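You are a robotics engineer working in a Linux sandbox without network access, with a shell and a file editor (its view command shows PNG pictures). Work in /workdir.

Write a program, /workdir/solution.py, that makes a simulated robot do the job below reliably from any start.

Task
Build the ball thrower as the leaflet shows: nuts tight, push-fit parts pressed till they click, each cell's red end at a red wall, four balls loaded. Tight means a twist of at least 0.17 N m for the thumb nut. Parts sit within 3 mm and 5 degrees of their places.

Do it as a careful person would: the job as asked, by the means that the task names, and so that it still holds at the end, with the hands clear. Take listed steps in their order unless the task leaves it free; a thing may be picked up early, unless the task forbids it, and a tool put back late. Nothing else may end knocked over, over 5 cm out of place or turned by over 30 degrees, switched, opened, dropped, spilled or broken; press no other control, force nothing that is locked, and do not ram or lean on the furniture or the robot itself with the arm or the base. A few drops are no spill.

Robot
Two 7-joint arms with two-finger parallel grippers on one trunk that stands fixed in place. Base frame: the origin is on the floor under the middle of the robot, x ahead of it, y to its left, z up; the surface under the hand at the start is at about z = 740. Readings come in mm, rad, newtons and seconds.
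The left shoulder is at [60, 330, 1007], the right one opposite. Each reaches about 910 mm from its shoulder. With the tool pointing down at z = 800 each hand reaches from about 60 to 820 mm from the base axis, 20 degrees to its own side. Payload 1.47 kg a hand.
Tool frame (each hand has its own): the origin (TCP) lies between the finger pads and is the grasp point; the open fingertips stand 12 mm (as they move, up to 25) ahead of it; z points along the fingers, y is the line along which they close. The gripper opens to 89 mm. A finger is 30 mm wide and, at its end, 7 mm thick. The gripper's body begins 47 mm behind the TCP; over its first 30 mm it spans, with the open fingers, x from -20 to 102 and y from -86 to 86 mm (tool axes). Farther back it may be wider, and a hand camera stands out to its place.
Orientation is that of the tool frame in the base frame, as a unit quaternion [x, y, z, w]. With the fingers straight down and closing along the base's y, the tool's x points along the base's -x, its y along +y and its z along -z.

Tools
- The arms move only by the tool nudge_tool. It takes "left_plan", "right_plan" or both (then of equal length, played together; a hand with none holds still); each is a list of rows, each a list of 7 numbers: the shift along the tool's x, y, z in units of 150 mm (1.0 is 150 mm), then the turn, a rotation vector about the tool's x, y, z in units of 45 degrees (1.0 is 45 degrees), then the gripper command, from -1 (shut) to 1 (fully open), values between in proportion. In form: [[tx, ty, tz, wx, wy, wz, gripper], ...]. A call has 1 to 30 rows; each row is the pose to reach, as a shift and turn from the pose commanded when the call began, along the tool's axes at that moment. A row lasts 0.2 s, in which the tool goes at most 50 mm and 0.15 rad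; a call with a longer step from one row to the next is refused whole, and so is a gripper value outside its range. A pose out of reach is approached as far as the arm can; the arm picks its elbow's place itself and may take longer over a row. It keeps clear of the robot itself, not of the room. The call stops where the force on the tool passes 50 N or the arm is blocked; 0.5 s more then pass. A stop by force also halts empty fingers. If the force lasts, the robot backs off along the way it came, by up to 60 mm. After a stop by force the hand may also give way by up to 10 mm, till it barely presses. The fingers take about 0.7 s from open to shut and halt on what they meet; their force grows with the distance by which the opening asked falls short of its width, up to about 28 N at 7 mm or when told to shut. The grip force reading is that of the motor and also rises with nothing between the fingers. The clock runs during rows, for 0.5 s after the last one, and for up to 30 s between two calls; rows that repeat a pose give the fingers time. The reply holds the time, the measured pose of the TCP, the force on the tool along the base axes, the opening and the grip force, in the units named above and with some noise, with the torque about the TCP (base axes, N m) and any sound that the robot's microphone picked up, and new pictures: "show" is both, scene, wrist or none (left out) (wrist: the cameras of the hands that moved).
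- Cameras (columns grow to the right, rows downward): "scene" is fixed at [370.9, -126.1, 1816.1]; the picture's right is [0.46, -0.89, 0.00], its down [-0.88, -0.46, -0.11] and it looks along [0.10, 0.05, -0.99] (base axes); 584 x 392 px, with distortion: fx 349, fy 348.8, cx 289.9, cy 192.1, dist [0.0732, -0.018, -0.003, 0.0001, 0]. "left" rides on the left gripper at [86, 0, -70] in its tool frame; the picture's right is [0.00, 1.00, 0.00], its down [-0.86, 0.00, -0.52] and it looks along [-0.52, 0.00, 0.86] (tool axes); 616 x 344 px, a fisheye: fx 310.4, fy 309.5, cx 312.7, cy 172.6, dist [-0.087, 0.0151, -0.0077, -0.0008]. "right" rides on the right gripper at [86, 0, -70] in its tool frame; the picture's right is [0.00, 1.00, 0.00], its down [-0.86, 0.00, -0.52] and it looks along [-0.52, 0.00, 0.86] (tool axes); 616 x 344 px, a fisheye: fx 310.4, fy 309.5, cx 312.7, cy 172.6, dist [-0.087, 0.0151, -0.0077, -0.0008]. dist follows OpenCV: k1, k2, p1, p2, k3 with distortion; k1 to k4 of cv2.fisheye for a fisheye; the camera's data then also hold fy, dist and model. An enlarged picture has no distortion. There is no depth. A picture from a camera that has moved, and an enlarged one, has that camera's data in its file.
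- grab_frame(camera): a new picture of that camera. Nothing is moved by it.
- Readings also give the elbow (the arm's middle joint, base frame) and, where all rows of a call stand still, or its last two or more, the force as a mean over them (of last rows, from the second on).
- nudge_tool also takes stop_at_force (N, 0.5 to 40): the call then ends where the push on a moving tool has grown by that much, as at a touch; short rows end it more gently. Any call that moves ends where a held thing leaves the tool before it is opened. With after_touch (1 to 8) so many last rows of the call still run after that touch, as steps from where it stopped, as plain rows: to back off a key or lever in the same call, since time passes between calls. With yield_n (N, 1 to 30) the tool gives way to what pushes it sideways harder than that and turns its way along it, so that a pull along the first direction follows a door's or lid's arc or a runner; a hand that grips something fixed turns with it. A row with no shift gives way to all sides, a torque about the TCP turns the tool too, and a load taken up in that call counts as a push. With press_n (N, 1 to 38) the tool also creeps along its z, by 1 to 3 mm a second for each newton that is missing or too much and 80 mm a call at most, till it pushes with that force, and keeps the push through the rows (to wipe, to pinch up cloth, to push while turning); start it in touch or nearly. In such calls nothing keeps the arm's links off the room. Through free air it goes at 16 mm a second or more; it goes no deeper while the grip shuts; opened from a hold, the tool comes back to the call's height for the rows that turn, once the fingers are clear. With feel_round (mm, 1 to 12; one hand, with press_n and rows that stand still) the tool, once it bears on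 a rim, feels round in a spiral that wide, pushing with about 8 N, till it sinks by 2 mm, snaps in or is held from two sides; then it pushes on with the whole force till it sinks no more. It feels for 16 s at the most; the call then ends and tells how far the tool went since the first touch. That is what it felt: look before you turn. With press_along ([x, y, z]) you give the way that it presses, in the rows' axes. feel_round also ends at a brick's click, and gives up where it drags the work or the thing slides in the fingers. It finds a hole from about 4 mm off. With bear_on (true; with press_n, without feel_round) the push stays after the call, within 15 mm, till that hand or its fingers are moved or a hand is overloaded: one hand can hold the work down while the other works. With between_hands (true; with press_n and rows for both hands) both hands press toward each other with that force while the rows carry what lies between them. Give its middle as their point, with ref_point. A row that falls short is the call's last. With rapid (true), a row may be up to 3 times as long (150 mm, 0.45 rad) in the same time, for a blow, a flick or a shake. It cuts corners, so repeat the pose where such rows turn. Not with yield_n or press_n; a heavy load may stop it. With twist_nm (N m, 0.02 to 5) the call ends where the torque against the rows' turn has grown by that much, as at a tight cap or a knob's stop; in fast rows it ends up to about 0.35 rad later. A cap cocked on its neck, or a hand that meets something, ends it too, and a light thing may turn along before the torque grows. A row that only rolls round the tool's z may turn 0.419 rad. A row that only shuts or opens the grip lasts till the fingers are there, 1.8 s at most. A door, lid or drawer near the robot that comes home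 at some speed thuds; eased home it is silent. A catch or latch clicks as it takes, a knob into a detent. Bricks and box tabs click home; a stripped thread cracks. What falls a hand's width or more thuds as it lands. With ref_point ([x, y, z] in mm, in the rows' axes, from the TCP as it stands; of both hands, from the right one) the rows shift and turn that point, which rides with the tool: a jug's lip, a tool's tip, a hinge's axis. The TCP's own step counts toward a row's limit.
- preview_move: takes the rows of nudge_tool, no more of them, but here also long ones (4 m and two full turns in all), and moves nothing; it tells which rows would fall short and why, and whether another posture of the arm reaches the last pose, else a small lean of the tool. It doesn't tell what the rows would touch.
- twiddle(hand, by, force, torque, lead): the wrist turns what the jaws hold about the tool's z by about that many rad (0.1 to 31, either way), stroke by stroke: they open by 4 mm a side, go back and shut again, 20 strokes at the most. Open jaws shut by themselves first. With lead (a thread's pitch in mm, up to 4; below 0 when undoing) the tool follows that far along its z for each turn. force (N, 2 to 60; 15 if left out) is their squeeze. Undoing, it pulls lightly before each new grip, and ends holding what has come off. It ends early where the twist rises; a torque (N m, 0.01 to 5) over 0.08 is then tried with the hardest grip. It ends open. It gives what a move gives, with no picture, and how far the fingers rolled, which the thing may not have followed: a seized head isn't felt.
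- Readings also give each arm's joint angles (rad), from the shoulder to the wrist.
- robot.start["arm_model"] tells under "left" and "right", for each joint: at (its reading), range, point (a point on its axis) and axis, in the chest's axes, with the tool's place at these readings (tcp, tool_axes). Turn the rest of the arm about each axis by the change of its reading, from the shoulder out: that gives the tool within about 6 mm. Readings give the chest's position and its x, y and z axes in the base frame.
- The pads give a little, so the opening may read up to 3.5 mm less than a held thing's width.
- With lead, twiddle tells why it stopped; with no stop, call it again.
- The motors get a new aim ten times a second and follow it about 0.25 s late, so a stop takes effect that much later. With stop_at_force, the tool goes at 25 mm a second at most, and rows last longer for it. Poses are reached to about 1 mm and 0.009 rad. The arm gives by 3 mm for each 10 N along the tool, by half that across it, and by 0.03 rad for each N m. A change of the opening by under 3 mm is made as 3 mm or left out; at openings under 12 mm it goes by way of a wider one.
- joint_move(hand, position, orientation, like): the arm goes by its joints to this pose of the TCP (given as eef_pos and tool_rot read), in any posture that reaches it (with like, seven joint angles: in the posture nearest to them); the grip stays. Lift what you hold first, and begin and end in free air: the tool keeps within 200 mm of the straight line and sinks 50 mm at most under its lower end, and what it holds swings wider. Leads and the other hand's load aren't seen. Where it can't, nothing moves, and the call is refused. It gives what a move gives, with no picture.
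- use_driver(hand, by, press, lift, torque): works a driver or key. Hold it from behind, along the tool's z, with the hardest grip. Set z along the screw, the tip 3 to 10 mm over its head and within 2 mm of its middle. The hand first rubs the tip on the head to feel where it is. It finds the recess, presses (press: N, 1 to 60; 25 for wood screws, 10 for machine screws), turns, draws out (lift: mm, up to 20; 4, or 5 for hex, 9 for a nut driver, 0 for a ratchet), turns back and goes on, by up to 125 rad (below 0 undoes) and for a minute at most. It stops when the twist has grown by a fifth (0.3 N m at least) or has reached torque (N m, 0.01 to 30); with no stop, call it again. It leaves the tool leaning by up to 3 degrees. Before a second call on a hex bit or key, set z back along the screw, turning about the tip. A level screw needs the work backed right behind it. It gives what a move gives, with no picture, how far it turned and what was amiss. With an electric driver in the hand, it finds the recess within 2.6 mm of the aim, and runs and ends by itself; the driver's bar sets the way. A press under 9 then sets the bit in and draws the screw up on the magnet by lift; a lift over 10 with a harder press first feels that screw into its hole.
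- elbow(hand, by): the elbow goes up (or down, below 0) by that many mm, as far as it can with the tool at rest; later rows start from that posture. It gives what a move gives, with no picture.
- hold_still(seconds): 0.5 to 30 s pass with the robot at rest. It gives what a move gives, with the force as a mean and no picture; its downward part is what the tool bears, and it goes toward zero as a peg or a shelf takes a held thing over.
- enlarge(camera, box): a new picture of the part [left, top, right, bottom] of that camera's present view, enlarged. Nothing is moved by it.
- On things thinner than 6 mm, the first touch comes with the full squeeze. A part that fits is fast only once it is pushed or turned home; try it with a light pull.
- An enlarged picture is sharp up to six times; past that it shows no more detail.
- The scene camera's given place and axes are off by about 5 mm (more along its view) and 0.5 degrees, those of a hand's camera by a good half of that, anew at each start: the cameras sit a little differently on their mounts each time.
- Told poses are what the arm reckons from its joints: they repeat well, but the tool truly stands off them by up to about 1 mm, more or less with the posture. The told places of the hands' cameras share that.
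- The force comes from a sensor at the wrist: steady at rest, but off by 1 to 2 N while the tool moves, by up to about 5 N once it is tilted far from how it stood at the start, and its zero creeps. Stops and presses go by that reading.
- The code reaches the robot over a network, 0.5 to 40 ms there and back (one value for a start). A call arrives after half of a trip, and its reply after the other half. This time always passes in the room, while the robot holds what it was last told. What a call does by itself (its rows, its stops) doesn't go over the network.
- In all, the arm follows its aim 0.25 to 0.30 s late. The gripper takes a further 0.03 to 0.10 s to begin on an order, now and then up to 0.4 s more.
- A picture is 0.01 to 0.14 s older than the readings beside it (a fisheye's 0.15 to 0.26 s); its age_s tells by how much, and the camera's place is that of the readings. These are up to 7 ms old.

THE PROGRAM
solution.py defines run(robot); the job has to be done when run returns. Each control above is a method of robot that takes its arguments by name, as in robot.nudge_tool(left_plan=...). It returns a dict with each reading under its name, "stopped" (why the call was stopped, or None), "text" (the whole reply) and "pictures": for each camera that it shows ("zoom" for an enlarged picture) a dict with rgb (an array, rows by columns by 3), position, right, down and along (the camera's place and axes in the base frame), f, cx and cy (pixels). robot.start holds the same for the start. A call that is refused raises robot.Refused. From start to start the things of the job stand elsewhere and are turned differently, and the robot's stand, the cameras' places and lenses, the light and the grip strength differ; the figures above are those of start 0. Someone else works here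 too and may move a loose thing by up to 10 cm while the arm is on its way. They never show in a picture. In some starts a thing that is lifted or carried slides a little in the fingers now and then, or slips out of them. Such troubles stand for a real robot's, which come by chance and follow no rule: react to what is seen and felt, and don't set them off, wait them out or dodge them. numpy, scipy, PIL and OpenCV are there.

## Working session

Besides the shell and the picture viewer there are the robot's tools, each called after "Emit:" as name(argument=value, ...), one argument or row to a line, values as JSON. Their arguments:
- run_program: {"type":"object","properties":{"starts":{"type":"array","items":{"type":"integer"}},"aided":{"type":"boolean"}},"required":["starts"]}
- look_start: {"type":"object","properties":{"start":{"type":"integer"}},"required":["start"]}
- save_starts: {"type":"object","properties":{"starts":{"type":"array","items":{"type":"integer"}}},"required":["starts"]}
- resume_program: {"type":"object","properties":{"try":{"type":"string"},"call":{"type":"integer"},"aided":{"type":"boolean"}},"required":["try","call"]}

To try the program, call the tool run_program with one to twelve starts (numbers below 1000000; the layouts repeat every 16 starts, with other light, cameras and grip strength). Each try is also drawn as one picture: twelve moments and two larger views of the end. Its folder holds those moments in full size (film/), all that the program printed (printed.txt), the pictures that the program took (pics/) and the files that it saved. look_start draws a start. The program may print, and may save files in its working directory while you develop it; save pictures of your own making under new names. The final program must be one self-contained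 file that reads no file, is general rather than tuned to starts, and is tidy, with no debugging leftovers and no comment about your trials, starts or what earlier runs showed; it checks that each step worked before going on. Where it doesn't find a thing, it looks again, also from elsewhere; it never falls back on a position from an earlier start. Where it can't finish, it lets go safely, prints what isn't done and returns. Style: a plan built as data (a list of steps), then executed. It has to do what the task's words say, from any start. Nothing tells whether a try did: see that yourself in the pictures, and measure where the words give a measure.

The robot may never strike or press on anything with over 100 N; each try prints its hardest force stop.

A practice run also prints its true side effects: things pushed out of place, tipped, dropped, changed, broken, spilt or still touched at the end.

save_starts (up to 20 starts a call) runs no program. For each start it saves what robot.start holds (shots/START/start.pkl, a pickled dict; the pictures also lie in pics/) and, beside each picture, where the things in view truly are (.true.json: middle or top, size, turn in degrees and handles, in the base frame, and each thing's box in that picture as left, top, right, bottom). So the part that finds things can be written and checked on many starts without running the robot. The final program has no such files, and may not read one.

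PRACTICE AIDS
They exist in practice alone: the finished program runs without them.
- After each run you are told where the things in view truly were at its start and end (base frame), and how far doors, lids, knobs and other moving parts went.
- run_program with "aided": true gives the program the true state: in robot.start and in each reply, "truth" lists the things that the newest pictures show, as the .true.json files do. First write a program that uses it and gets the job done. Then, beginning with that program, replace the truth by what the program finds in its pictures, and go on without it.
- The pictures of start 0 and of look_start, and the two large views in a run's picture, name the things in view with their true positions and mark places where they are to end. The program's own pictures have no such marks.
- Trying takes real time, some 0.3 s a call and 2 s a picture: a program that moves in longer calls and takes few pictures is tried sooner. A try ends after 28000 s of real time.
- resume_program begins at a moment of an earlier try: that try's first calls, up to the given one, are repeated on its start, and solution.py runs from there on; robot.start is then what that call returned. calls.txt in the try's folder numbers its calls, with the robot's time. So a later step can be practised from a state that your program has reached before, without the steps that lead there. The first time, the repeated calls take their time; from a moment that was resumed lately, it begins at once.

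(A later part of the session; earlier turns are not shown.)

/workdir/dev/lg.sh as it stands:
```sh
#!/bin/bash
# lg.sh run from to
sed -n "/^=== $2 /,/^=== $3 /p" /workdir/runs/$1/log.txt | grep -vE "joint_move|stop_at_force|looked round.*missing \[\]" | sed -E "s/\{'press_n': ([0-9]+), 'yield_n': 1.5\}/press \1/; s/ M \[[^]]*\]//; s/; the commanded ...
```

```bash
cd /workdir; dev/dl.sh 026_start7 9 99 130 | cut -c1-140 | grep -v "identify thumb nut\|size \[25" | head -120; cat dev/x_drop.py; cat dev/x_run.py; cat dev/t21.py; cat dev/dl.sh; ls runs | tail -8
```

```text
=== 9 front cell after call 633 t=1107.2 real 1927
 plan left cost 13.2 lean 30 direct False from [329.13 -54.22 6.41] up [-1. 0. 0.]
 #636 located cell [329.95 -54.02 10.02] flat False 0.62
 [1126.6] picked w 18.2 in hand vs plan [-0.19 0.27 0.13 -0.1 -0.57 0.24] 0.51
 DROPPED at [228.31 -48.52 81.23] after 82.0
PRINT front cell: the left hand did not arrive (dropped for the test)
 #647 identify flywheel at [ 48.28 -52.02 54.78] up [ 0.01 -0.02 1. ] 0.55 0.89 flat False sure True
 truth: off 1.5 size [56.0, 56.0, 22.0]
 plan right cost 14.1 lean 40 direct False from [328.66 0.8 7.42] up [-1. -0. -0.01]
 #654 located cell [329.69 1.04 8.98] flat True 0.75
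 [1165.6] picked w 18.2 in hand vs plan [-0.13 0.48 -0.31 -0.56 0.04 -0.23] 0.49
 plan left cost 7.9 lean 15 direct True from [-255.66 -0.29 8.92] up [-1. -0.01 -0.01]
 #669 located cell [-256.75 -0.88 8.94] flat True 0.77
 [1203.9] picked w 18.2 in hand vs plan [-0.3 0.68 0.02 0.83 0.32 -0.1 ] 0.60
 inserted True clicked True off [-1.24 -1.34 0.08 0.41 -0.1 0.1 ]
 #684 [1224.0] inspect fitted [ 0.66 0.19 0.87 -0.6 0.21 0. ] 0.74 (1.05) 0.87 view 0.90
=== 10 back cell after call 684 t=1224.0 real 2124
FAILED back cell no cell is to be seen
=== 11 control board after call 744 t=1342.4 real 2273
 plan right cost 6.8 lean 0 direct False from [254.61 14.43 -0.17] up [-0. -0. 1.]
 #747 located control board [255.91 15.15 -0.14] flat True 0.54
 [1352.7] picked w 46.0 in hand vs plan [ 0.63 -0.65 -0.2 -0.2 -0.01 0.76] 0.49
 DROPPED at [343.73 22.69 51.63] after 115.0
PRINT control board: the right hand did not arrive (dropped for the test)
 #756 identify control board at [324.93 15.47 -0.03] up [-0. 0. 1.] 0.52 0.82 flat True sure True
 plan right cost 5.2 lean 0 direct True from [324.93 15.47 -0.03] up [-0. 0. 1.]
 #761 located control board [326.01 15.9 -0.04] flat True 0.50
 [1376.7] picked w 29.3 in hand vs plan [-0.61 0.33 -1.07 -0.09 0.25 0.88] 0.38
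 inserted True clicked True off [ 1.09 -0.91 0.6 0.23 0.1 0. ]
 #774 [1392.4] inspect fitted [ 0.25 0.04 -0.01 -0.35 0.47 -0.75] 0.48 (0.96) 0.76 view 0.99
=== 12 knob after call 774 t=1392.4 real 2358
 plan right cost 4.3 lean 0 direct True from [255.32 58.65 -0.01] up [-0. 0. 1.]
 #777 located knob [256.11 58.8 -0.2 ] flat True 0.56
 [1400.0] picked w 18.6 in hand vs plan [-0.99 -0.2 -0.33 -0.18 -0.11 -0.15] 0.56
 DROPPED at [88.92 38.99 88.13] after 212.0
PRINT knob: the right hand did not arrive (dropped for the test)
 #786 identify knob at [157.12 40.89 16.84] up [ 0. -0. -1.] 0.55 0.80 flat True sure True
PRINT knob: neither hand can take the knob to its seat
 #791 identify knob at [157.05 41.1 16.75] up [ 0. 0. -1.] 0.58 0.80 flat True sure True
PRINT knob: neither hand can take the knob to its seat
 #796 identify knob at [157.33 40.96 16.74] up [ 0. 0. -1.] 0.57 0.80 flat True sure True
PRINT knob: neither hand can take the knob to its seat
FAILED knob giving up on the knob
=== 13 servo after call 848 t=1513.8 real 2554
 plan right cost 5.2 lean 10 direct True from [245.3 -52.86 -0.05] up [ 0. -0. 1.]
 #851 identify knob at [157.43 41.26 0.56] up [-0. 0. 1.] 0.46 0.82 flat True sure True
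 #852 located servo [245.78 -52.86 0.09] flat True 0.61
 [1522.3] picked w 12.2 in hand vs plan [-0.04 0.48 -0.52 0.4 0.08 -0.89] 0.46
 DROPPED at [247.35 -52.43 141.43] after 74.0
PRINT servo: the right hand did not arrive (dropped for the test)
 #861 identify servo at [245.74 -51.61 0. ] up [-0. 0. 1.] 0.67 0.94 flat True sure True
 plan right cost 5.2 lean 10 direct True from [245.74 -51.61 0. ] up [-0. 0. 1.]
 #866 located servo [245.96 -51.56 -0.01] flat True 0.61
 [1543.9] picked w 12.2 in hand vs plan [ 0.73 0.34 0.1 0.12 -0.24 0.15] 0.56
 inserted True clicked True off [ 0.21 -0.68 0.21 -0.4 0.04 -0.31]
 #878 [1559.5] inspect fitted [-1.28 -0.11 0.95 0.34 0.75 -0.01] 0.60 (1.09) 0.85 view 0.96
=== 14 feeder after call 878 t=1559.5 real 2640
 plan left cost 4.4 lean 0 direct True from [-175. 84.57 -0.18] up [ 0. -0. 1.]
 #883 identify feeder at [-175.09 84.65 0.96] up [0. 0. 1.] 0.47 0.94 flat True sure False
 #883 located feeder [-175.09 84.65 0.96] flat True 0.30
 [1577.4] picked w 54.0 in hand vs plan [-0.06 -0.5 -0.28 -0.11 0.33 -0.03] 0.49
 DROPPED at [-49.25 27.08 190.43] after 161.0
PRINT feeder: the left hand did not arrive (dropped for the test)
 #900 identify feeder at [-109.89 52.27 23.58] up [1. 0. 0.04] 0.13 0.91 flat True sure False
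 #903 identify feeder at [-104.02 65.62 50.55] up [ 1. -0.06 0.02] 0.30 0.91 flat False sure False
 #904 identify feeder at [-104.04 65.68 50.52] up [ 1. -0.06 -0.01] 0.30 0.92 flat False sure False
 #907 identify feeder at [-105.98 58.38 23.69] up [ 1. -0.01 0.04] 0.16 0.93 flat True sure False
 #935 identify feeder at [-26.21 34.78 111.45] up [-0.38 0.25 -0.89] 0.27 0.89 flat False sure False
FAILED feeder no feeder is to be seen
=== 15 tube after call 979 t=1776.5 real 2959
 plan left cost 8.7 lean 20 direct False from [-85.78 165.4 0.05] up [ 0. -0. 1.]
 #984 located tube [-85.67 166.28 1.17] flat True 0.70
 [1791.6] picked w 57.4 in hand vs plan [ 0.33 -0.28 -0.72 -0.34 0. 0.01] 0.63
 DROPPED at [-249.15 24. 178.63] after 225.0
PRINT tube: the left hand did not arrive (dropped for the test)
 #1001 identify feeder at [-110.02 53.01 23.57] up [1. 0. 0.04] 0.13 0.91 flat True sure False
 #1003 GONE ball [-251.04 84.01 18.29]
 #1004 identify feeder at [-102.51 65.69 44.76] up [ 1. -0.06 0.05] 0.30 0.92 flat False sure False
 #1005 identify feeder at [-102.78 65.75 44.66] up [ 1. -0.06 0.06] 0.30 0.92 flat False sure False
 #1006 identify tube at [-134.41 92.14 23.5 ] up [1. 0. 0.04] 0.11 0.84 flat True sure False
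 #1007 identify tube at [-131.16 107.92 23.66] up [1. 0. 0.04] 0.12 0.84 flat True sure False
 #1010 identify tube at [-187.31 78.63 0.75] up [ 0. -0. 1.] 0.54 0.81 flat True sure False
 #1011 identify tube at [-187.31 78.48 0.71] up [-0. -0. 1.] 0.59 0.81 flat True sure True
 #1012 identify ball at [-250.36 83.95 19.8 ] up [0. 0. 1.] 0.87 0.95 flat True sure True
 truth: off 0.7 size [40.0, 40.0, 40.0]
 plan left cost 4.1 lean 0 direct True from [-187.31 78.48 0.71] up [-0. -0. 1.]
 #1015 identify feeder at [-72.68 51.05 -0.03] up [-0. 0. 1.] 0.17 0.89 flat True sure False
 #1016 located tube [-187.33 77.98 0.6 ] flat True 0.64
 [1848.0] picked w 57.8 in hand vs plan [-0.34 1.41 -0. 0.49 0.1 0.09] 0.55
PRINT tube: the left hand did not arrive (out of reach)
 #1036 identify feeder at [-108.84 51.66 23.29] up [ 1. -0. 0.05] 0.13 0.92 flat True sure False
 #1039 identify feeder at [-108.25 66.69 40.13] up [ 1. -0.06 0.03] 0.32 0.89 flat False sure False
 plan left cost 4.1 lean 0 direct True from [-187.4 78.77 0.83] up [-0. 0. 1.]
 #1043 located tube [-187.31 78.83 0.71] flat True 0.64
 [1900.3] picked w 57.8 in hand vs plan [-0.3 0.63 -0.35 0.09 0. 0.01] 0.55
PRINT tube: the left hand did not arrive (out of reach)
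 plan left cost 4.1 lean 0 direct True from [-187.21 79.68 0.65] up [-0. -0. 1.]
PRINT tube: the left hand did not arrive (out of reach)
CAPPED
END 1994.2 real 3303
# practice only: opens the fingers on the way, to test the recovery
DROP=dict(armed=None,done=set(),step=None); RNG=np.random.default_rng(int(time.time()*1000)%100000); DROPS=range(20); SCREW=False
_call=Arm.call
def _dcall(self,name,**a):
    key=self.side+'_plan'
    if DROP['armed'] is not None and name=='nudge_tool':
        rows=np.array(a[key]); far=np.cumsum(np.linalg.norm(np.diff(np.vstack([np.zeros(3),rows[:,:3]*150]),axis=0),axis=1))
        k=int(np.searchsorted(far,min(DROP['armed'],far[-1]-15))); DROP['armed']=None
        rows[max(0,k-1):,6]=min(1,2*(self.width+22)/FULL_OPENING-1); rows=rows[:k+3]
        r=_call(self,name,**{key:rows.tolist()}); log('  DROPPED at',kit(BENCH[0],self.pose.p),'after',far[k].round())
        self.aim=self.pose; _call(self,name,**{key:[[0,0,-0.12,0,0,0,rows[-1,6]]]}); r=_call(self,name,**{key:[[0,0,0,0,0,0,-1]]})
        return {**r,'stopped':'dropped for the test'}
    return _call(self,name,**a)
Arm.call=_dcall
BENCH=[None]
_travel=Builder.travel
def _dtravel(self,arm,goal,opening=None):
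    BENCH[0]=self.bench
    if opening is None and DROP['step'] in DROPS and DROP['step'] not in DROP['done']:
        self.park(self.arms[arm.sign>0]); DROP['done'].add(DROP['step']); DROP['armed']=RNG.uniform(50,260)
    _travel(self,arm,goal,opening)
Builder.travel=_dtravel
_co=Builder.carry_out
def _dco(self,step):
    DROP['step']=PLAN.index(step)
    try: _co(self,step)
    except DeadEnd as e:
        log('FAILED',step.name,e)
        try: self.let_go()
        except Trouble as e: log(e)
Builder.carry_out=_dco
_sh=Builder.screw_home
def _dsh(self,part):
    if SCREW: return _sh(self,part)
    part.home=True
Builder.screw_home=_dsh
def _truth(self,r,t,view,kind,guess,turns,others):
    T=ARMS[0].get('truth') if ARMS[0] else None
    if T and self.base.pose:
        T=T['things'] if isinstance(T,dict) and 'things' in T else T
        try:
            m=r.pose(kind.shape.middle); c=[(np.linalg.norm(np.array(x['centre'])-m),x) for x in T if kind.name.split()[-1] in x['name']]
            if c: d,x=min(c,key=lambda c:c[0]); log(f"      truth: off {d:.1f} size {x.get('size')}")
        except Exception as e: log('truth?',e,str(T)[:300])
ARMS=[None]
wrapm(Bench,'identify',_truth)
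wrapm(Builder,'survey',None,lambda self:ARMS.__setitem__(0,self.arms[0].readings))
CAP=3300
def misf(b,part,step):
    seat=part.kind.nearest(b.base.pose*step.seat,part.pose); return np.r_[b.base.pose.R.T@(part.pose.p-seat.p),rel(part.pose,seat)[3:]]
_fit=fit; FITS=[]
def fit(view,shape,guess,*a,**k):
    r=_fit(view,shape,guess,*a,**k); FITS.append((view,shape,guess,r)); del FITS[:-40]; return r
def isof(f,shape): return f[1] is shape or getattr(f[1],'shape',None) is shape
def lastfit(shape): return next(f for f in FITS[::-1] if isof(f,shape))
def _next(self,r,t,step,patient):
    part,g,direct=r; log(f'  plan {g.arm.side} cost {g.cost:.1f} lean {g.lean:.0f} direct {direct} from {kit(self.bench,part.pose.p)} up {part.pose.R[2]} cpu {t:.1f}')
wrapm(Planner,'next_move',_next)
def _loc(self,r,t,arm,part):
    v,_,g,(p,q)=lastfit(part.kind.shape); log(f'  #{v.n} located {part.kind.name} {kit(self.bench,part.pose.p)} flat {part.flat} sup {q:.2f}')
    if PICS: overlay(f'o{v.n:03d}_locate',v,[part.solid],[arm.fingers])
wrapm(Builder,'locate',_loc)
def _pick(self,r,t,part,g):
    if not r: log('  re-plan',rel(part.pose,g.source)); return
    log(f'  [{NOW[0]}] picked w {g.arm.width} in hand vs plan {rel(g.arm.pose*self.load.pose,g.arm.pose*g.hold.inverse())} sup {self.load.support:.2f}')
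wrapm(Builder,'pick',_pick)
_cl=Builder.check_load
def _check(self,view):
    old=self.load.pose; n=len([f for f in FITS if f[0] is view]); _cl(self,view); L=self.load; fs=[f for f in FITS if f[0] is view and isof(f,L.part.kind.shape)]
    d=np.r_[L.pose(L.part.kind.shape.middle)-old(L.part.kind.shape.middle),np.degrees(Rotation.from_matrix(L.pose.R@old.R.T).as_rotvec())]
    log(f'  #{view.n} load moved {d} sup',[round(f[3][1],2) for f in fs],'w',L.grasp.arm.width)
    if PICS: overlay(f'o{view.n:03d}_load',view,[(L.shape,L.part.pose),(BASE.shape,self.bench.base.pose)],[L.grasp.arm.fingers]+self.bench.solids(self.bench.base))
Builder.check_load=_check
_mb=Bench.measure_base
def _base(self,view,*a,**k):
    old=self.base.pose; sh=np.zeros(3)
    try: sh=_mb(self,view,*a,**k); return sh
    finally: log(f'  #{view.n} base {rel(self.base.pose,old)[[0,1,5]]} camera dz {sh[2]:.1f} sup {FITS[-2][3][1]:.2f} {FITS[-1][3][1]:.2f} level {self.level:.1f}')
Bench.measure_base=_base
GOAL=[None]
def _ins0(self,arm,step,seat,feel): GOAL[0]=seat*self.load.pose.inverse(),self.bench.base.pose.R
def _off(arm): return np.r_[GOAL[0][1].T@(arm.pose.p-GOAL[0][0].p),rel(arm.pose,GOAL[0][0])[3:]] if GOAL[0] else ''
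def _ins(self,r,t,arm,step,seat,feel): log(f'  inserted {r} clicked {arm.clicked} off {_off(arm)}'); GOAL[0]=None
wrapm(Builder,'insert',_ins,_ins0)
wrapm(Arm,'creep',lambda self,r,t,*a,**k: GOAL[0] and r and log('      touch at',_off(self)))
wrapm(Arm,'press',lambda self,r,t,*a,**k: GOAL[0] and log('      pressed to',_off(self)))
_in=Builder.inspect
def _inspect(self,arm,part,step):
    try: return _in(self,arm,part,step)
    finally:
        v,_,g,(p,q)=lastfit(part.kind.shape); m=agreement(v,part.kind.shape,p,[arm.fingers,*self.bench.solids(part)])
        log(f'  #{v.n} [{NOW[0]}] inspect {part.state} {misf(self.bench,part,step)} sup {q:.2f} ({q/part.kind.usual:.2f}) match {m[0]:.2f} view {m[1]:.2f}')
        if PICS: overlay(f'o{v.n:03d}_inspect',v,[(part.kind.shape,p)],[arm.fingers]+self.bench.solids(part))
Builder.inspect=_inspect
PICS=True
wrapm(Builder,'gauge',lambda self,r,t,arm: log(f'  gauged {arm.side} level {arm.level:.1f} mount {arm.mount.p}'))
wrapm(Builder,'look_at_tube',lambda self,r,t: log(f'  #{CALLS[0]} tube {self.lookout[0].side} eye {self.lookout[1](CAMERA.p)} green',np.array([r[s]-(self.empty[s] if self.empty else 0) for s in r])))
class Cap(Exception): pass
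def _cap(self,*a,**k):
    if time.time()-T0>CAP: raise Cap()
wrapm(Arm,'call',None,_cap)
def dump(b,k):
    pp=lambda p:None if p is None else (p.p,p.R); be=b.bench
    S=dict(calls=CALLS[0],k=k,level=be.level,bare=np.packbits(be.bare),mat=(pp(be.mat),be.mat_size),
      things=[(t.state,pp(t.pose),t.flat,PLAN.index(t.step) if t.step else None,t.home) for t in be.things],
      arms=[(pp(a.mount),a.calibrated,a.green,pp(a.aim),a.opening,a.level) for a in b.arms],
      readings={k:v for k,v in b.arms[0].readings.items() if k!='pictures'},lens=LENS[0])
    pickle.dump(S,open(f'state{k:02d}.pk','wb'))
LENS=[None]
def _step0(self,step):
    k=PLAN.index(step); dump(self,k); log(f'=== {k} {step.name} after call {CALLS[0]} t={NOW[0]} real {time.time()-T0:.0f}')
wrapm(Builder,'carry_out',None,_step0)
T0=time.time()
def run(robot):
    first=0
    if BLOB:
        import zlib
        S=pickle.loads(zlib.decompress(base64.b64decode(BLOB))); LENS[0]=S['lens']; first=S['k']; CALLS[0]=S['calls']
        robot.start={**S['readings'],**robot.start,'pictures':{k:{**v,'rgb':np.zeros((344,616,3),np.uint8)} for k,v in S['lens'].items()}}
        b=Builder(robot); be=b.bench; P=lambda p:None if p is None else Pose(*p)
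        be.level=S['level'] if 'level' in S else 748.; be.bare=np.unpackbits(S['bare'])[:be.bare.size].reshape(be.bare.shape)>0; be.mat,be.mat_size=P(S['mat'][0]),S['mat'][1]
        for t,(s,p,f,k,h) in zip(be.things,S['things']): t.state,t.pose,t.flat,t.step,t.home=s,P(p),f,None if k is None else PLAN[k],h
        for a,(m,c,g,aim,o,*l) in zip(b.arms,S['arms']): a.mount,a.calibrated,a.green,a.aim,a.opening,a.level=P(m),c,g,P(aim),o,(l or [748.])[0]
        b.survey=lambda:None
    else:
        LENS[0]={k:{a:x for a,x in v.items() if a!='rgb'} for k,v in robot.start['pictures'].items()}
        b=Builder(robot)
    try: b.build(PLAN[first:LAST])
    except Cap: log('CAPPED')
    except Exception:
        import traceback; log(traceback.format_exc()); raise
    log('END',NOW[0],f'real {time.time()-T0:.0f} cpu {time.process_time():.0f}')
BLOB=None; LAST=20; CAP=2600
exec(open('/workdir/dev/t14.py').read())
import re
def bench_of(run,k):
    S=pickle.load(open(f'/workdir/runs/{run}/state{k:02d}.pk','rb')); be=Bench(); P=lambda p:None if p is None else Pose(*p)
    be.level=S['level']; be.bare=np.unpackbits(S['bare'])[:be.bare.size].reshape(be.bare.shape)>0; be.mat,be.mat_size=P(S['mat'][0]),S['mat'][1]
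    for t,(s,p,f,k,h) in zip(be.things,S['things']): t.state,t.pose,t.flat,t.step,t.home=s,P(p),f,None if k is None else PLAN[k],h
    return be,S
def getv2(run,n,S):
    v=getv(run,n); side=pickle.load(open(f'/workdir/runs/{run}/v{n:03d}.pk','rb'))[0]
    v.side=side; return v
def base_views(run):
    k=None; out=[]
    for l in open(f'/workdir/runs/{run}/log.txt'):
        m=re.match(r'=== (\d+)',l)
        if m: k=int(m[1])
        m=re.match(r' +#(\d+) base .*dz (\S+)',l)
        if m: out.append((k,int(m[1]),float(m[2])))
    return out
if sys.argv[0].endswith('t21.py'):
  for run in sys.argv[1:]:
    for k,n,dz in base_views(run):
        if abs(dz)<1.3 or not os.path.exists(f'/workdir/runs/{run}/state{k+1:02d}.pk'): continue
        be,S=bench_of(run,k+1); v=getv(run,n); part=next(t for t in be.things if t.step is PLAN[k])
        th=be.thrower(part); others=[v.fingers,part.solid,(part.kind.shape,part.pose.raised(PLAN[k].entry+9))]; out=[]; f=np.array(PLAN[k].place)
        for sz in (2,0.5,0.1):
            for d in (2,7):
                p,s=fit(v,th,be.base.pose,(d,d,sz,.2,.2,d/3),others,2*d); q=be.base.pose.inverse()(p(f))-f
                out.append(f'[{q[0]:5.1f}{q[1]:5.1f}{q[2]:5.1f}] {s:.2f}')
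        print(run[4:],k,n,f'{dz:4.1f}',*out)
#!/bin/bash
# dl.sh run from to : compact log without repeats
/workdir/dev/lg.sh $1 $2 $3 ${4:-150} | grep -vE "base \[|twist_nm|press |pressed to|touch at|looked round|load moved| \{\} F" | sed -E 's/ cpu [0-9.]+//; s/ (match|sup) / /g' | awk '{k=$0; gsub(/[-0-9. ]/,"",k); c[k]++; if ($1=="===") delete c; if (c[k]<=3) print}'
022_start6
023_start13
024_start1
024_start4
025_start1
025_start4
026_start2
026_start7
```

```bash
cd /workdir; cat dev/x_log.py; cat build.sh; cat dev/mkresume.py; ls runs/026_start7 | head -30; ls runs/026_start7/film
```

```text
import pickle, time, base64, os, json
_log=open('log.txt','w'); _say=print
def log(*a): _log.write(' '.join(str(x) for x in a)+'\n'); _log.flush()
def print(*a): log('PRINT',*a); _say(*a)
np.set_printoptions(precision=2, suppress=True, linewidth=200)
def rel(a,b):
    return np.r_[b.inverse()(a.p),np.degrees(Rotation.from_matrix(b.R.T@a.R).as_rotvec())]
CALLS=[0]; NOW=[0.]; VERBOSE=False
def wrapm(cls,name,after=None,before=None):
    old=getattr(cls,name)
    def new(self,*a,**k):
        if before: before(self,*a,**k)
        t=time.process_time(); r=old(self,*a,**k)
        if after: after(self,r,time.process_time()-t,*a,**k)
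        return r
    setattr(cls,name,new)
def _called(self,r,t,name,**a):
    CALLS[0]+=1; NOW[0]=r.get('time_s',NOW[0])
    if name not in('grab_frame','enlarge'):
        extra={k:v for k,v in a.items() if not k.endswith('_plan') and k not in('press_along','like','position','orientation')}
        lines=[l for l in r['text'].split('\n') if not l.startswith(('left_','right_','time_s','chest')) and 'joints allow' not in l]
        if extra or r['stopped'] or VERBOSE or lines: log(f"     #{CALLS[0]} [{r['time_s']:.1f}] {name.replace('nudge_tool','')} {extra} p {self.pose.p} F {np.array(r[self.side+'_wrist_force'])} M {np.array(r[self.side+'_moment'])} w {self.width} |",' / '.join(lines).replace('the force on the tool changed by as much as was asked; the commanded pose now lies on the row\'s line, as far along as the tool got','touch')[:300])
wrapm(Arm,'call',_called)
def _tag(self,v,t,*a): v.n=CALLS[0]; pickle.dump((self.side,self.mount.p,self.green,(self.pose.p,self.pose.R),self.width),open(f'v{v.n:03d}.pk','wb'))
wrapm(Arm,'look',_tag); wrapm(Arm,'look_at',_tag)
def overlay(name,v,things,occ=()):
    im=(255*(v.rgb/255.)**0.65).astype(np.uint8).copy()
    for (sh,po),col in zip(things,[(255,0,255),(0,255,255),(255,255,0)]*9):
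        P,T=edge_points(v,sh,po,[t for t in things if t[1] is not po]+list(occ),3000)
        for q in v.project(po(P)): cv2.circle(im,tuple((q*16).astype(int)),13,col,-1,cv2.LINE_AA,4)
    cv2.imwrite(name+'.jpg',im[::-1,::-1,::-1])
def kit(b,p): return b.base.pose.inverse()(p) if b.base.pose else p
def _ident(self,s,t,view,kind,guess,turns,others):
    log(f'   #{view.n} identify {kind.name} at {kit(self,s.pose.p)} up {s.pose.R[2]} sup {s.support:.2f} match {s.match:.2f} flat {s.flat} sure {s.sure} cpu {t:.1f}')
    overlay(f'o{view.n:03d}_{kind.name.split()[-1]}',view,[(kind.shape,s.pose)],others)
wrapm(Bench,'identify',_ident)
_fg=Bench.forget_gone
def _forget(self,view,f):
    before=self.those('loose'); _fg(self,view,f)
    for t in before:
        if t.state=='lost': log(f'   #{view.n} GONE',t.kind.name,kit(self,t.pose.p))
Bench.forget_gone=_forget
wrapm(Bench,'discover',lambda self,r,t,arm,view,tumbled:log(f'  #{view.n} [{NOW[0]}] looked round {arm.side} eye {kit(self,view.camera.p)} missing',[k.name for k in self.missing()],f'cpu {t:.1f} level {self.level:.1f}'))
#!/bin/bash
cd /workdir; cat src/[0-9]*.py "$@" | python3 -c "import sys; print(sys.stdin.read().rstrip())" > solution.py; python3 -c "import ast;ast.parse(open('solution.py').read())"; wc -l solution.py
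import sys,pickle,base64,zlib
run,step=sys.argv[1],int(sys.argv[2]); raw=open(f'/workdir/runs/{run}/state{step:02d}.pk','rb').read()
open('/workdir/dev/x_blob.py','w').write('BLOB=%r\n'%base64.b64encode(zlib.compress(raw))+''.join(a+'\n' for a in sys.argv[3:]))
print('resume',run,'call',pickle.loads(raw)['calls'])
calls.txt
film
film.png
log.txt
o007_base.jpg
o008_feeder.jpg
o009_tube.jpg
o010_ball.jpg
o011_ball.jpg
o012_ball.jpg
o013_motor.jpg
o014_motor.jpg
o015_nut.jpg
o016_spacer.jpg
o017_spacer.jpg
o020_ball.jpg
o021_nut.jpg
o025_plate.jpg
o026_flywheel.jpg
o027_flywheel.jpg
o028_cell.jpg
o029_cell.jpg
o030_board.jpg
o031_servo.jpg
o032_knob.jpg
o045_locate.jpg
o054_motor.jpg
o057_locate.jpg
o062_load.jpg
o068_inspect.jpg
00_0s.png
01_55s.png
02_108s.png
03_180s.png
04_304s.png
05_465s.png
06_712s.png
07_877s.png
08_1086s.png
09_1342s.png
10_1661s.png
11_1998s.png
```

View /workdir/runs/026_start7/film.png

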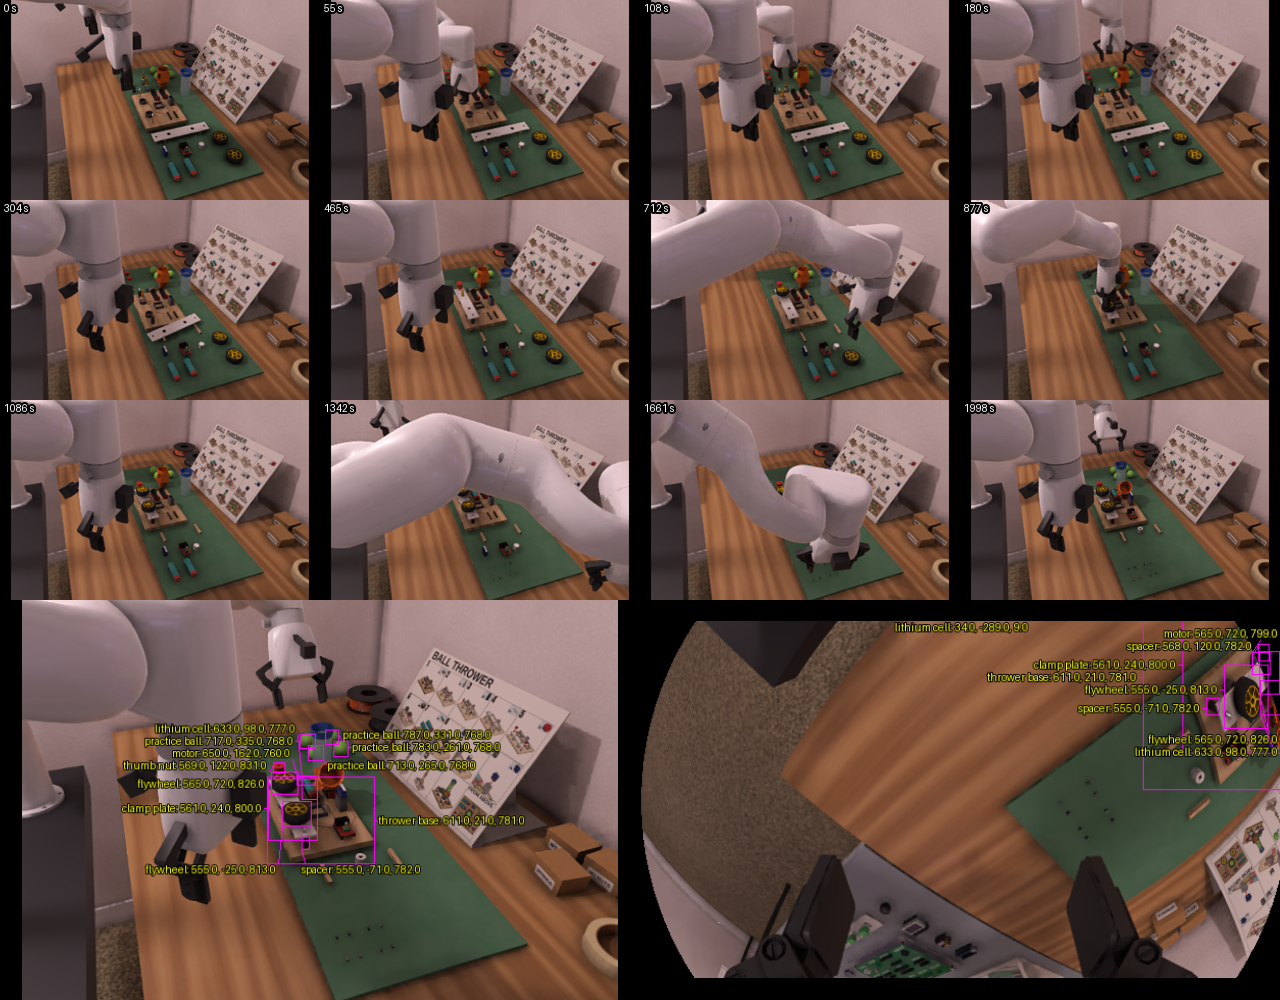

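```bash
cd /workdir; cat dev/t14.py; cat dev/t17.py; cat dev/sh.py; cat dev/lg.sh; ls runs/026_start7 | grep -v "^o[0-9]\|^v[0-9]"; ls runs/026_start7/pics | wc -l; tail -5 runs/026_start7/printed.txt
```

```text
__name__='x'; exec(open('/workdir/dev/t10.py').read())
import glob,os
@functools.lru_cache(None)
def picmap(run):
    num=lambda f:int(''.join(c for c in os.path.basename(f).split('_')[0] if c.isdigit()))
    vs=sorted(num(f) for f in glob.glob(f'/workdir/runs/{run}/v*.pk')); ps=sorted((f[:-4] for f in glob.glob(f'/workdir/runs/{run}/pics/*.png') if num(f)>0),key=num)
    if len(ps)==len(vs)+1: ps=ps[1:]
    if len(vs)!=len(ps): print('picture count differs',len(vs),len(ps))
    return dict(zip(vs,ps))
def getv(run,n):
    side,m,green,pose,w=pickle.load(open(f'/workdir/runs/{run}/v{n:03d}.pk','rb'))[:5]
    v=View(load(picmap(run)[n]),Pose(m),green); v.n=n; v.fingers=(hand_shape(round(w),False),Pose(*pose)); return v
def wides(run): return [n for n,f in picmap(run).items() if not f.endswith('zoom')]
def draw(v,things,occ=(),k=1):
    im=cv2.resize((255*(v.rgb/255.)**0.65).astype(np.uint8),None,fx=k,fy=k,interpolation=cv2.INTER_CUBIC)
    for (sh,po),col in zip(things,[(255,0,255),(0,255,255),(255,255,0)]*9):
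        P,T=edge_points(v,sh,po,[t for t in things if t[1] is not po]+list(occ),3000)
        for q in v.project(po(P)): cv2.circle(im,tuple((((q+.5)*k-.5)*16).astype(int)),13,col,-1,cv2.LINE_AA,4)
    return im[::-1,::-1,::-1]
def gm(v,c): return np.repeat(((v.gains[c]+1)*127).astype(np.uint8)[...,None],3,2)[::-1,::-1]
exec(open('/workdir/dev/t14.py').read())
class Fake:
    def __init__(s,st): s.start=st
def world(s):
    st=pickle.load(open(f'/workdir/shots/{s}/start.pkl','rb')); b=Builder(Fake(st)); be=b.bench; tr=truth(s); be.levels=[748.]
    be.mat=tr[0][1]*Pose((0,52,0)); be.mat_size=np.array([820.,320]); be.bare=be.off_mat(be.grid)<0
    for k,p in tr: t=be.those('lost',kind=k)[0]; t.state='loose'; t.pose=p
    return b
if __name__=='x' and len(sys.argv)>1 and sys.argv[0].endswith('t17.py'):
  for s in map(int,sys.argv[1:]):
    b=world(s); be=b.bench; out=[]; T=0
    for step in PLAN:
        for n in range(4):
            t=time.time()
            try: part,g,direct=b.planner.next_move(step,n<2)
            except Trouble as e: out.append('FAIL '+step.name); break
            T=max(T,time.time()-t); part.pose=g.target
            out.append(f"{step.kind.name.split()[-1][:3]}{g.arm.side[0].upper()}{g.cost:.1f}"+(f'/{g.lean:.0f}' if g.lean>1 else '')+('' if direct else '>'+str(be.base.pose.inverse()(g.target.p)[:2].round().astype(int))))
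            if direct: part.state='fitted'; break
    print(s,*out,f'max {T:.1f}s')
import sys,numpy as np
from PIL import Image,ImageDraw
cols=int(sys.argv[1]); size=int(sys.argv[2]); ims=[]
for f in sys.argv[3:]:
    im=Image.open(f).convert('RGB'); im.thumbnail((size,size)); c=Image.new('RGB',(size,im.size[1])); c.paste(im); ImageDraw.Draw(c).text((4,4),f[-22:],fill=(255,255,0)); ims.append(np.array(c))
h=max(i.shape[0] for i in ims); ims=[np.pad(i,((0,h-i.shape[0]),(0,0),(0,0))) for i in ims]; ims+=[np.zeros_like(ims[0])]*(-len(ims)%cols)
Image.fromarray(np.vstack([np.hstack(ims[i:i+cols]) for i in range(0,len(ims),cols)])).save('/tmp/o.png')
#!/bin/bash
# lg.sh run from to
sed -n "/^=== $2 /,/^=== $3 /p" /workdir/runs/$1/log.txt | grep -vE "joint_move|stop_at_force|looked round.*missing \[\]" | sed -E "s/\{'press_n': ([0-9]+), 'yield_n': 1.5\}/press \1/; s/ M \[[^]]*\]//; s/; the commanded pose.*//; s/ p \[[^]]*\]//; s/  +/ /g; s/the (left|right) tool went since the first touch//; s/stopped in row//" | cut -c1-${4:-150}
calls.txt
film
film.png
log.txt
pics
printed.txt
solution.py
state00.pk
state01.pk
state02.pk
state03.pk
state04.pk
state05.pk
state06.pk
state07.pk
state08.pk
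state09.pk
state10.pk
state11.pk
state12.pk
state13.pk
state14.pk
state15.pk
954
feeder: the left hand did not arrive (dropped for the test)
tube: the left hand did not arrive (dropped for the test)
tube: the left hand did not arrive (out of reach)
tube: the left hand did not arrive (out of reach)
tube: the left hand did not arrive (out of reach)
```

```bash
cd /workdir; grep -n -B3 "out of reach)" runs/026_start7/log.txt runs/026_start2/log.txt | grep -v "identify\|looked" | cut -c1-420 | sed 's/runs.026_//' | awk 'NR<=40'; cat dev/reach.py | head -40
```

```text
start7/log.txt-1184-     #1018 [1848.0]  {} p [703.3 202.4 874.2] F [ 0.2 -0.1  0.6] M [0.03 0.01 0.02] w 57.8 | stops so far: 4
start7/log.txt-1185-  [1848.0] picked w 57.8 in hand vs plan [-0.34  1.41 -0.    0.49  0.1   0.09] sup 0.55
start7/log.txt-1186-     #1020 [1851.1]  {} p [ 679.5  158.5 1077.5] F [ 0.3 -0.1 -0.1] M [0.02 0.03 0.02] w 57.8 | left hand out of reach, approached as far as the arm can: row 12 (row 12: the arm is stretched; short by 19.0 mm and 0.017 rad) / stops so far: 4
start7/log.txt:1187:PRINT tube: the left hand did not arrive (out of reach)
--
start7/log.txt-1213-     #1045 [1900.3]  {} p [703.3 203.1 874.6] F [ 0.  -0.1  0.5] M [0.02 0.01 0.02] w 57.8 | stops so far: 4
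start7/log.txt-1214-  [1900.3] picked w 57.8 in hand vs plan [-0.3   0.63 -0.35  0.09  0.    0.01] sup 0.55
start7/log.txt-1215-     #1047 [1903.4]  {} p [ 679.8  157.1 1078. ] F [ 0.2  0.3 -0.2] M [-0.03  0.02  0.02] w 57.8 | left hand out of reach, approached as far as the arm can: row 12 (row 12: the arm is stretched; short by 19.0 mm and 0.017 rad) / stops so far: 4
start7/log.txt:1216:PRINT tube: the left hand did not arrive (out of reach)
--
start7/log.txt-1243-     #1073 [1955.7]  {} p [704.3 202.7 874.9] F [0.2 0.1 0.5] M [0.   0.   0.01] w 57.8 | stops so far: 4
start7/log.txt-1244-  [1955.7] picked w 57.8 in hand vs plan [-0.82 -0.06 -0.62 -0.06  0.17 -0.09] sup 0.57
start7/log.txt-1245-     #1075 [1958.6]  {} p [ 683.2  162.3 1070.5] F [-0.1  0.   0. ] M [ 0.02 -0.02  0.01] w 57.8 | left hand out of reach, approached as far as the arm can: row 11 (row 11: the arm is stretched; short by 10.0 mm and 0.0 rad) / stops so far: 4
start7/log.txt:1246:PRINT tube: the left hand did not arrive (out of reach)
--
start2/log.txt-473-  plan left cost 8.7 lean 0 direct False from [210.44 -69.71  18.38] up [0.94 0.08 0.33] cpu 6.6
start2/log.txt-474-     #423 [1074.4] joint_move {'hand': 'left'} p [ 360.1  300.1 1007. ] F [ 0.  -0.4  0.3] M [ 0.07 -0.01  0.  ] w 88.8 | 
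start2/log.txt-475-     #424 [1079.6]  {} p [ 442.8 -171.   857.6] F [-0.4  0.   0.3] M [-0.03 -0.05 -0.02] w 32.8 | left hand out of reach, approached as far as the arm can: row 23 (row 23: the arm would meet the other arm; short by 29.0 mm and 0.0 rad)
start2/log.txt:476:PRINT back cell: the left hand did not arrive (out of reach)
start2/log.txt-477-  plan left cost 8.7 lean 0 direct False from [210.44 -69.71  18.38] up [-0.94 -0.08  0.33] cpu 6.9
start2/log.txt-478-     #425 [1089.6]  {} p [ 443.1 -171.1  858.3] F [-0.4 -0.2  0.6] M [ 0.   -0.06 -0.01] w 32.8 | left hand out of reach, approached as far as the arm can: row 11 (row 11: the arm would meet the other arm; short by 29.0 mm and 0.0 rad)
start2/log.txt:479:PRINT back cell: the left hand did not arrive (out of reach)
--
start2/log.txt-735-     #760 [1722.5]  {'stop_at_force': 6} p [698.4 -46.3 782.6] F [-0.4  0.5 -0.1] M [-0.05 -0.05 -0.03] w 72.4 | 
start2/log.txt-736-  [1724.2] picked w 57.5 in hand vs plan [-0.57 -0.38 -0.8  -0.07  0.11 -0.06] sup 0.55
start2/log.txt-737-     #763 [1729.2]  {} p [527.7 280.7 898.7] F [-0.7  0.5 -1.5] M [ 0.02 -0.15 -0.09] w 57.3 | right hand out of reach, approached as far as the arm can: row 21 (row 21: the arm would meet the other arm; short by 16.0 mm and 0.07 rad)
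start2/log.txt:738:PRINT tube: the right hand did not arrive (out of reach)
--
start2/log.txt-754-     #784 [1769.7]  {'stop_at_force': 6} p [696.2 -43.9 782.9] F [-0.2  0.8 -0.5] M [-0.03 -0.02 -0.02] w 72.4 | 
start2/log.txt-755-  [1771.3] picked w 57.3 in hand vs plan [-0.61 -0.23 -0.43 -0.09  0.08 -0.03] sup 0.59
start2/log.txt-756-     #787 [1776.3]  {} p [526.1 281.  898.1] F [-0.4  0.1 -0.9] M [ 0.02 -0.07 -0.04] w 57.3 | right hand out of reach, approached as far as the arm can: row 21 (row 21: the arm would meet the other arm; short by 16.0 mm and 0.07 rad)
start2/log.txt:757:PRINT tube: the right hand did not arrive (out of reach)
from colours import *
np.set_printoptions(precision=0,suppress=True,linewidth=250)
S={'L':np.array([60,330.]),'R':np.array([60,-330.])}
pts=dict(studR=(96,-50),studL=(-96,-50),cupR=(47.5,-50),cupL=(-47.5,-50),cell16=(-78,16),cell56=(-78,56),board=(78,38),servo=(0,61.5),feed=(0,6),tube=(-86,164),ball=(-250,155),wheel=(245,155),wheel2=(335,155),feedp=(-175,84.5))
print('   base           ',' '.join(k.rjust(8) for k in pts))
for i in range(16):
    O=truth(i)[0][1]; d=pickle.load(open(f'/workdir/shots/{i}/start.pkl','rb'))
    print('%2d %4.0f %4.0f %5.1f'%(i,*O.p[:2],O.heading),' '.join('%3.0f/%3.0f '%tuple(np.linalg.norm(O((*p,0))[:2]-S[s]) for s in 'LR') for p in pts.values()), d['pictures']['scene']['position'], d['left_eef_pos'], d['right_eef_pos'])
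```

```bash
cd /workdir; grep -l "preview" dev/*.py runs/*/printed.txt runs/*/calls.txt | head; grep -h "slip\|left the\|leaves" runs/0{1,2}*/log.txt | cut -c1-260 | head -20
```

```text
runs/006_start0/calls.txt
   [46.2] nudge_tool {} pos [ 485.1 -311.5  835.2] F [-0.2 -0.2  0.4] M [ 0.03 -0.04  0.  ] w 0.0 g 22.7 | stopped in row 4 (right hand): the held thing left the tool; the commanded pose is now the measured one
TROUBLE the right hand did not arrive (stopped in row 4 (right hand): the held thing left the tool; the commanded pose is now the measured one)
     #75 [91.5]  {} p [503.8 136.1 845.8] F [-0.1  0.8 -0.3] M [-0.12 -0.02  0.  ] w 0.0 | stopped in row 5 (left hand): the held thing left the tool; the commanded pose is now the measured one
PRINT right motor: the left hand did not arrive (stopped in row 5 (left hand): the held thing left the tool; the commanded pose is now the measured one)
     #458 [730.0]  {'press_n': 1, 'yield_n': 1.5} p [511.6 -50.4 890.7] F [ 0.5  0.8 -0.6] M [-0.14  0.07  0.01] w 44.0 | stopped in row 4 (right hand): the held thing left the tool; the commanded pose is now the measured one
     #484 [774.1]  {'press_n': 1, 'yield_n': 1.5} p [ 510.7  -51.9 1000. ] F [-0.4  0.   0.7] M [-0.09  0.06  0.01] w 45.9 | stopped in row 3 (right hand): the held thing left the tool; the commanded pose is now the measured one
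     #171 [354.2]  {} p [617.8 327.  827.6] F [-0.5  0.   1.1] M [-0.03 -0.09  0.01] w 0.0 | stopped in row 5 (left hand): the held thing left the tool; the commanded pose is now the measured one
PRINT left thumb nut: the left hand did not arrive (stopped in row 5 (left hand): the held thing left the tool; the commanded pose is now the measured one)
     #377 [703.4]  {} p [ 576.7 -261.8  834.1] F [0.2 1.1 0.8] M [-0.13  0.01  0.  ] w 0.0 | stopped in row 4 (right hand): the held thing left the tool; the commanded pose is now the measured one
PRINT front cell: the right hand did not arrive (stopped in row 4 (right hand): the held thing left the tool; the commanded pose is now the measured one)
     #461 [719.4]  {'press_n': 1, 'yield_n': 1.5} p [645.9  32.9 890.9] F [-0.8  0.4  1. ] M [-0.08 -0.12 -0.01] w 43.5 | stopped in row 4 (left hand): the held thing left the tool; the commanded pose is now the measured one
     #494 [768.9]  {'press_n': 1, 'yield_n': 1.5} p [ 646.2   33.5 1000.7] F [-1.2  0.5  2. ] M [-0.1  -0.14 -0.01] w 46.4 | stopped in row 4 (left hand): the held thing left the tool; the commanded pose is now the measured one
     #106 [136.0]  {} p [602.9 218.8 851.9] F [-0.1 -0.1  0.3] M [ 0.01 -0.01 -0.01] w 0.0 | stopped in row 5 (left hand): the held thing left the tool; the commanded pose is now the measured one
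PRINT right motor: the left hand did not arrive (stopped in row 5 (left hand): the held thing left the tool; the commanded pose is now the measured one)
     #374 [561.9]  {} p [ 578.7 -115.5  886.8] F [ 0.1 -0.1  0.1] M [0.01 0.03 0.  ] w 0.0 | stopped in row 10 (left hand): the held thing left the tool; the commanded pose is now the measured one
PRINT front cell: the left hand did not arrive (stopped in row 10 (left hand): the held thing left the tool; the commanded pose is now the measured one)
     #491 [759.3]  {'press_n': 1, 'yield_n': 1.5} p [605.7  23.5 890.2] F [-0.3  0.1 -0.1] M [-0.03  0.   -0.02] w 43.2 | stopped in row 4 (left hand): the held thing left the tool; the commanded pose is now the measured one
     #513 [793.1]  {'press_n': 1, 'yield_n': 1.5} p [605.4  25.2 999.9] F [ 0.   0.3 -0.1] M [-0.07  0.01 -0.02] w 45.9 | stopped in row 4 (left hand): the held thing left the tool; the commanded pose is now the measured one
     #431 [675.0]  {'press_n': 1, 'yield_n': 1.5} p [612.7 -86.9 889.7] F [-0.4 -0.2  0.2] M [ 0.01 -0.05  0.01] w 42.8 | stopped in row 4 (right hand): the held thing left the tool; the commanded pose is now the measured one
     #464 [727.6]  {'press_n': 1, 'yield_n': 1.5} p [612.1 -89.3 999.7] F [-0.8 -0.4  0.4] M [ 0.05 -0.11 -0.01] w 43.5 | stopped in row 4 (right hand): the held thing left the tool; the commanded pose is now the measured one
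```

```bash
cd /workdir; dev/dl.sh 026_start2 12 14 130 | cut -c1-130 | head -30; cd runs/026_start7; python3 ../../dev/sh.py 4 320 o900_feeder.jpg o903_feeder.jpg o935_feeder.jpg o1004_feeder.jpg o080_motor.jpg o248_nut.jpg o255_nut.jpg o786_knob.jpg
```

```text
=== 12 knob after call 489 t=1219.4 real 2460
 plan right cost 3.9 lean 0 direct True from [254.39 78.65 -0.04] up [-0. -0. 1.]
 #492 located knob [253.25 78.26 -0. ] flat True 0.56
 [1226.5] picked w 18.8 in hand vs plan [-0.4 -0.01 0.54 0.08 0.21 -0.3 ] 0.59
 DROPPED at [89.13 37.53 94.48] after 174.0
PRINT knob: the right hand did not arrive (dropped for the test)
 #525 identify knob at [293.46 -72. 9.53] up [1. 0. 0.] 0.24 0.79 flat True sure False
 #554 identify knob at [594.07 91.88 9.49] up [ 1. -0. -0.] 0.20 0.45 flat True sure False
 #555 identify knob at [593.94 103.15 9.55] up [ 1. 0. -0.] 0.20 0.71 flat True sure False
 #562 GONE spacer [-207.25 -293.82 46.41]
 #563 identify spacer at [-256.25 -297.91 79.73] up [ 0.95 -0.27 -0.14] 0.46 0.94 flat False sure False
 truth: off 292.6 size [15.0, 15.0, 31.0]
 #564 identify spacer at [-230.16 -337.37 7.48] up [ 1. -0. -0.] 0.24 0.93 flat True sure False
 truth: off 326.8 size [15.0, 15.0, 31.0]
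 #565 identify spacer at [-221.77 -299.72 75.37] up [ 0.83 -0.54 0.13] 0.36 0.96 flat False sure False
 truth: off 276.4 size [15.0, 15.0, 31.0]
FAILED knob no knob is to be seen
=== 13 servo after call 576 t=1358.2 real 2666
PRINT servo: neither hand can take the servo to its seat
 #579 identify servo at [288.21 -80.01 5.31] up [0.19 0.98 0.04] 0.55 0.91 flat False sure True
PRINT servo: neither hand can take the servo to its seat
 #588 identify servo at [287.54 -79.83 5.83] up [0.19 0.98 0.04] 0.53 0.91 flat False sure True
PRINT servo: neither hand can take the servo to its seat
 #597 identify servo at [288.27 -79.92 5.22] up [0.18 0.98 0.04] 0.57 0.91 flat False sure True
FAILED servo giving up on the servo
=== 14 feeder after call 691 t=1603.3 real 2984
```

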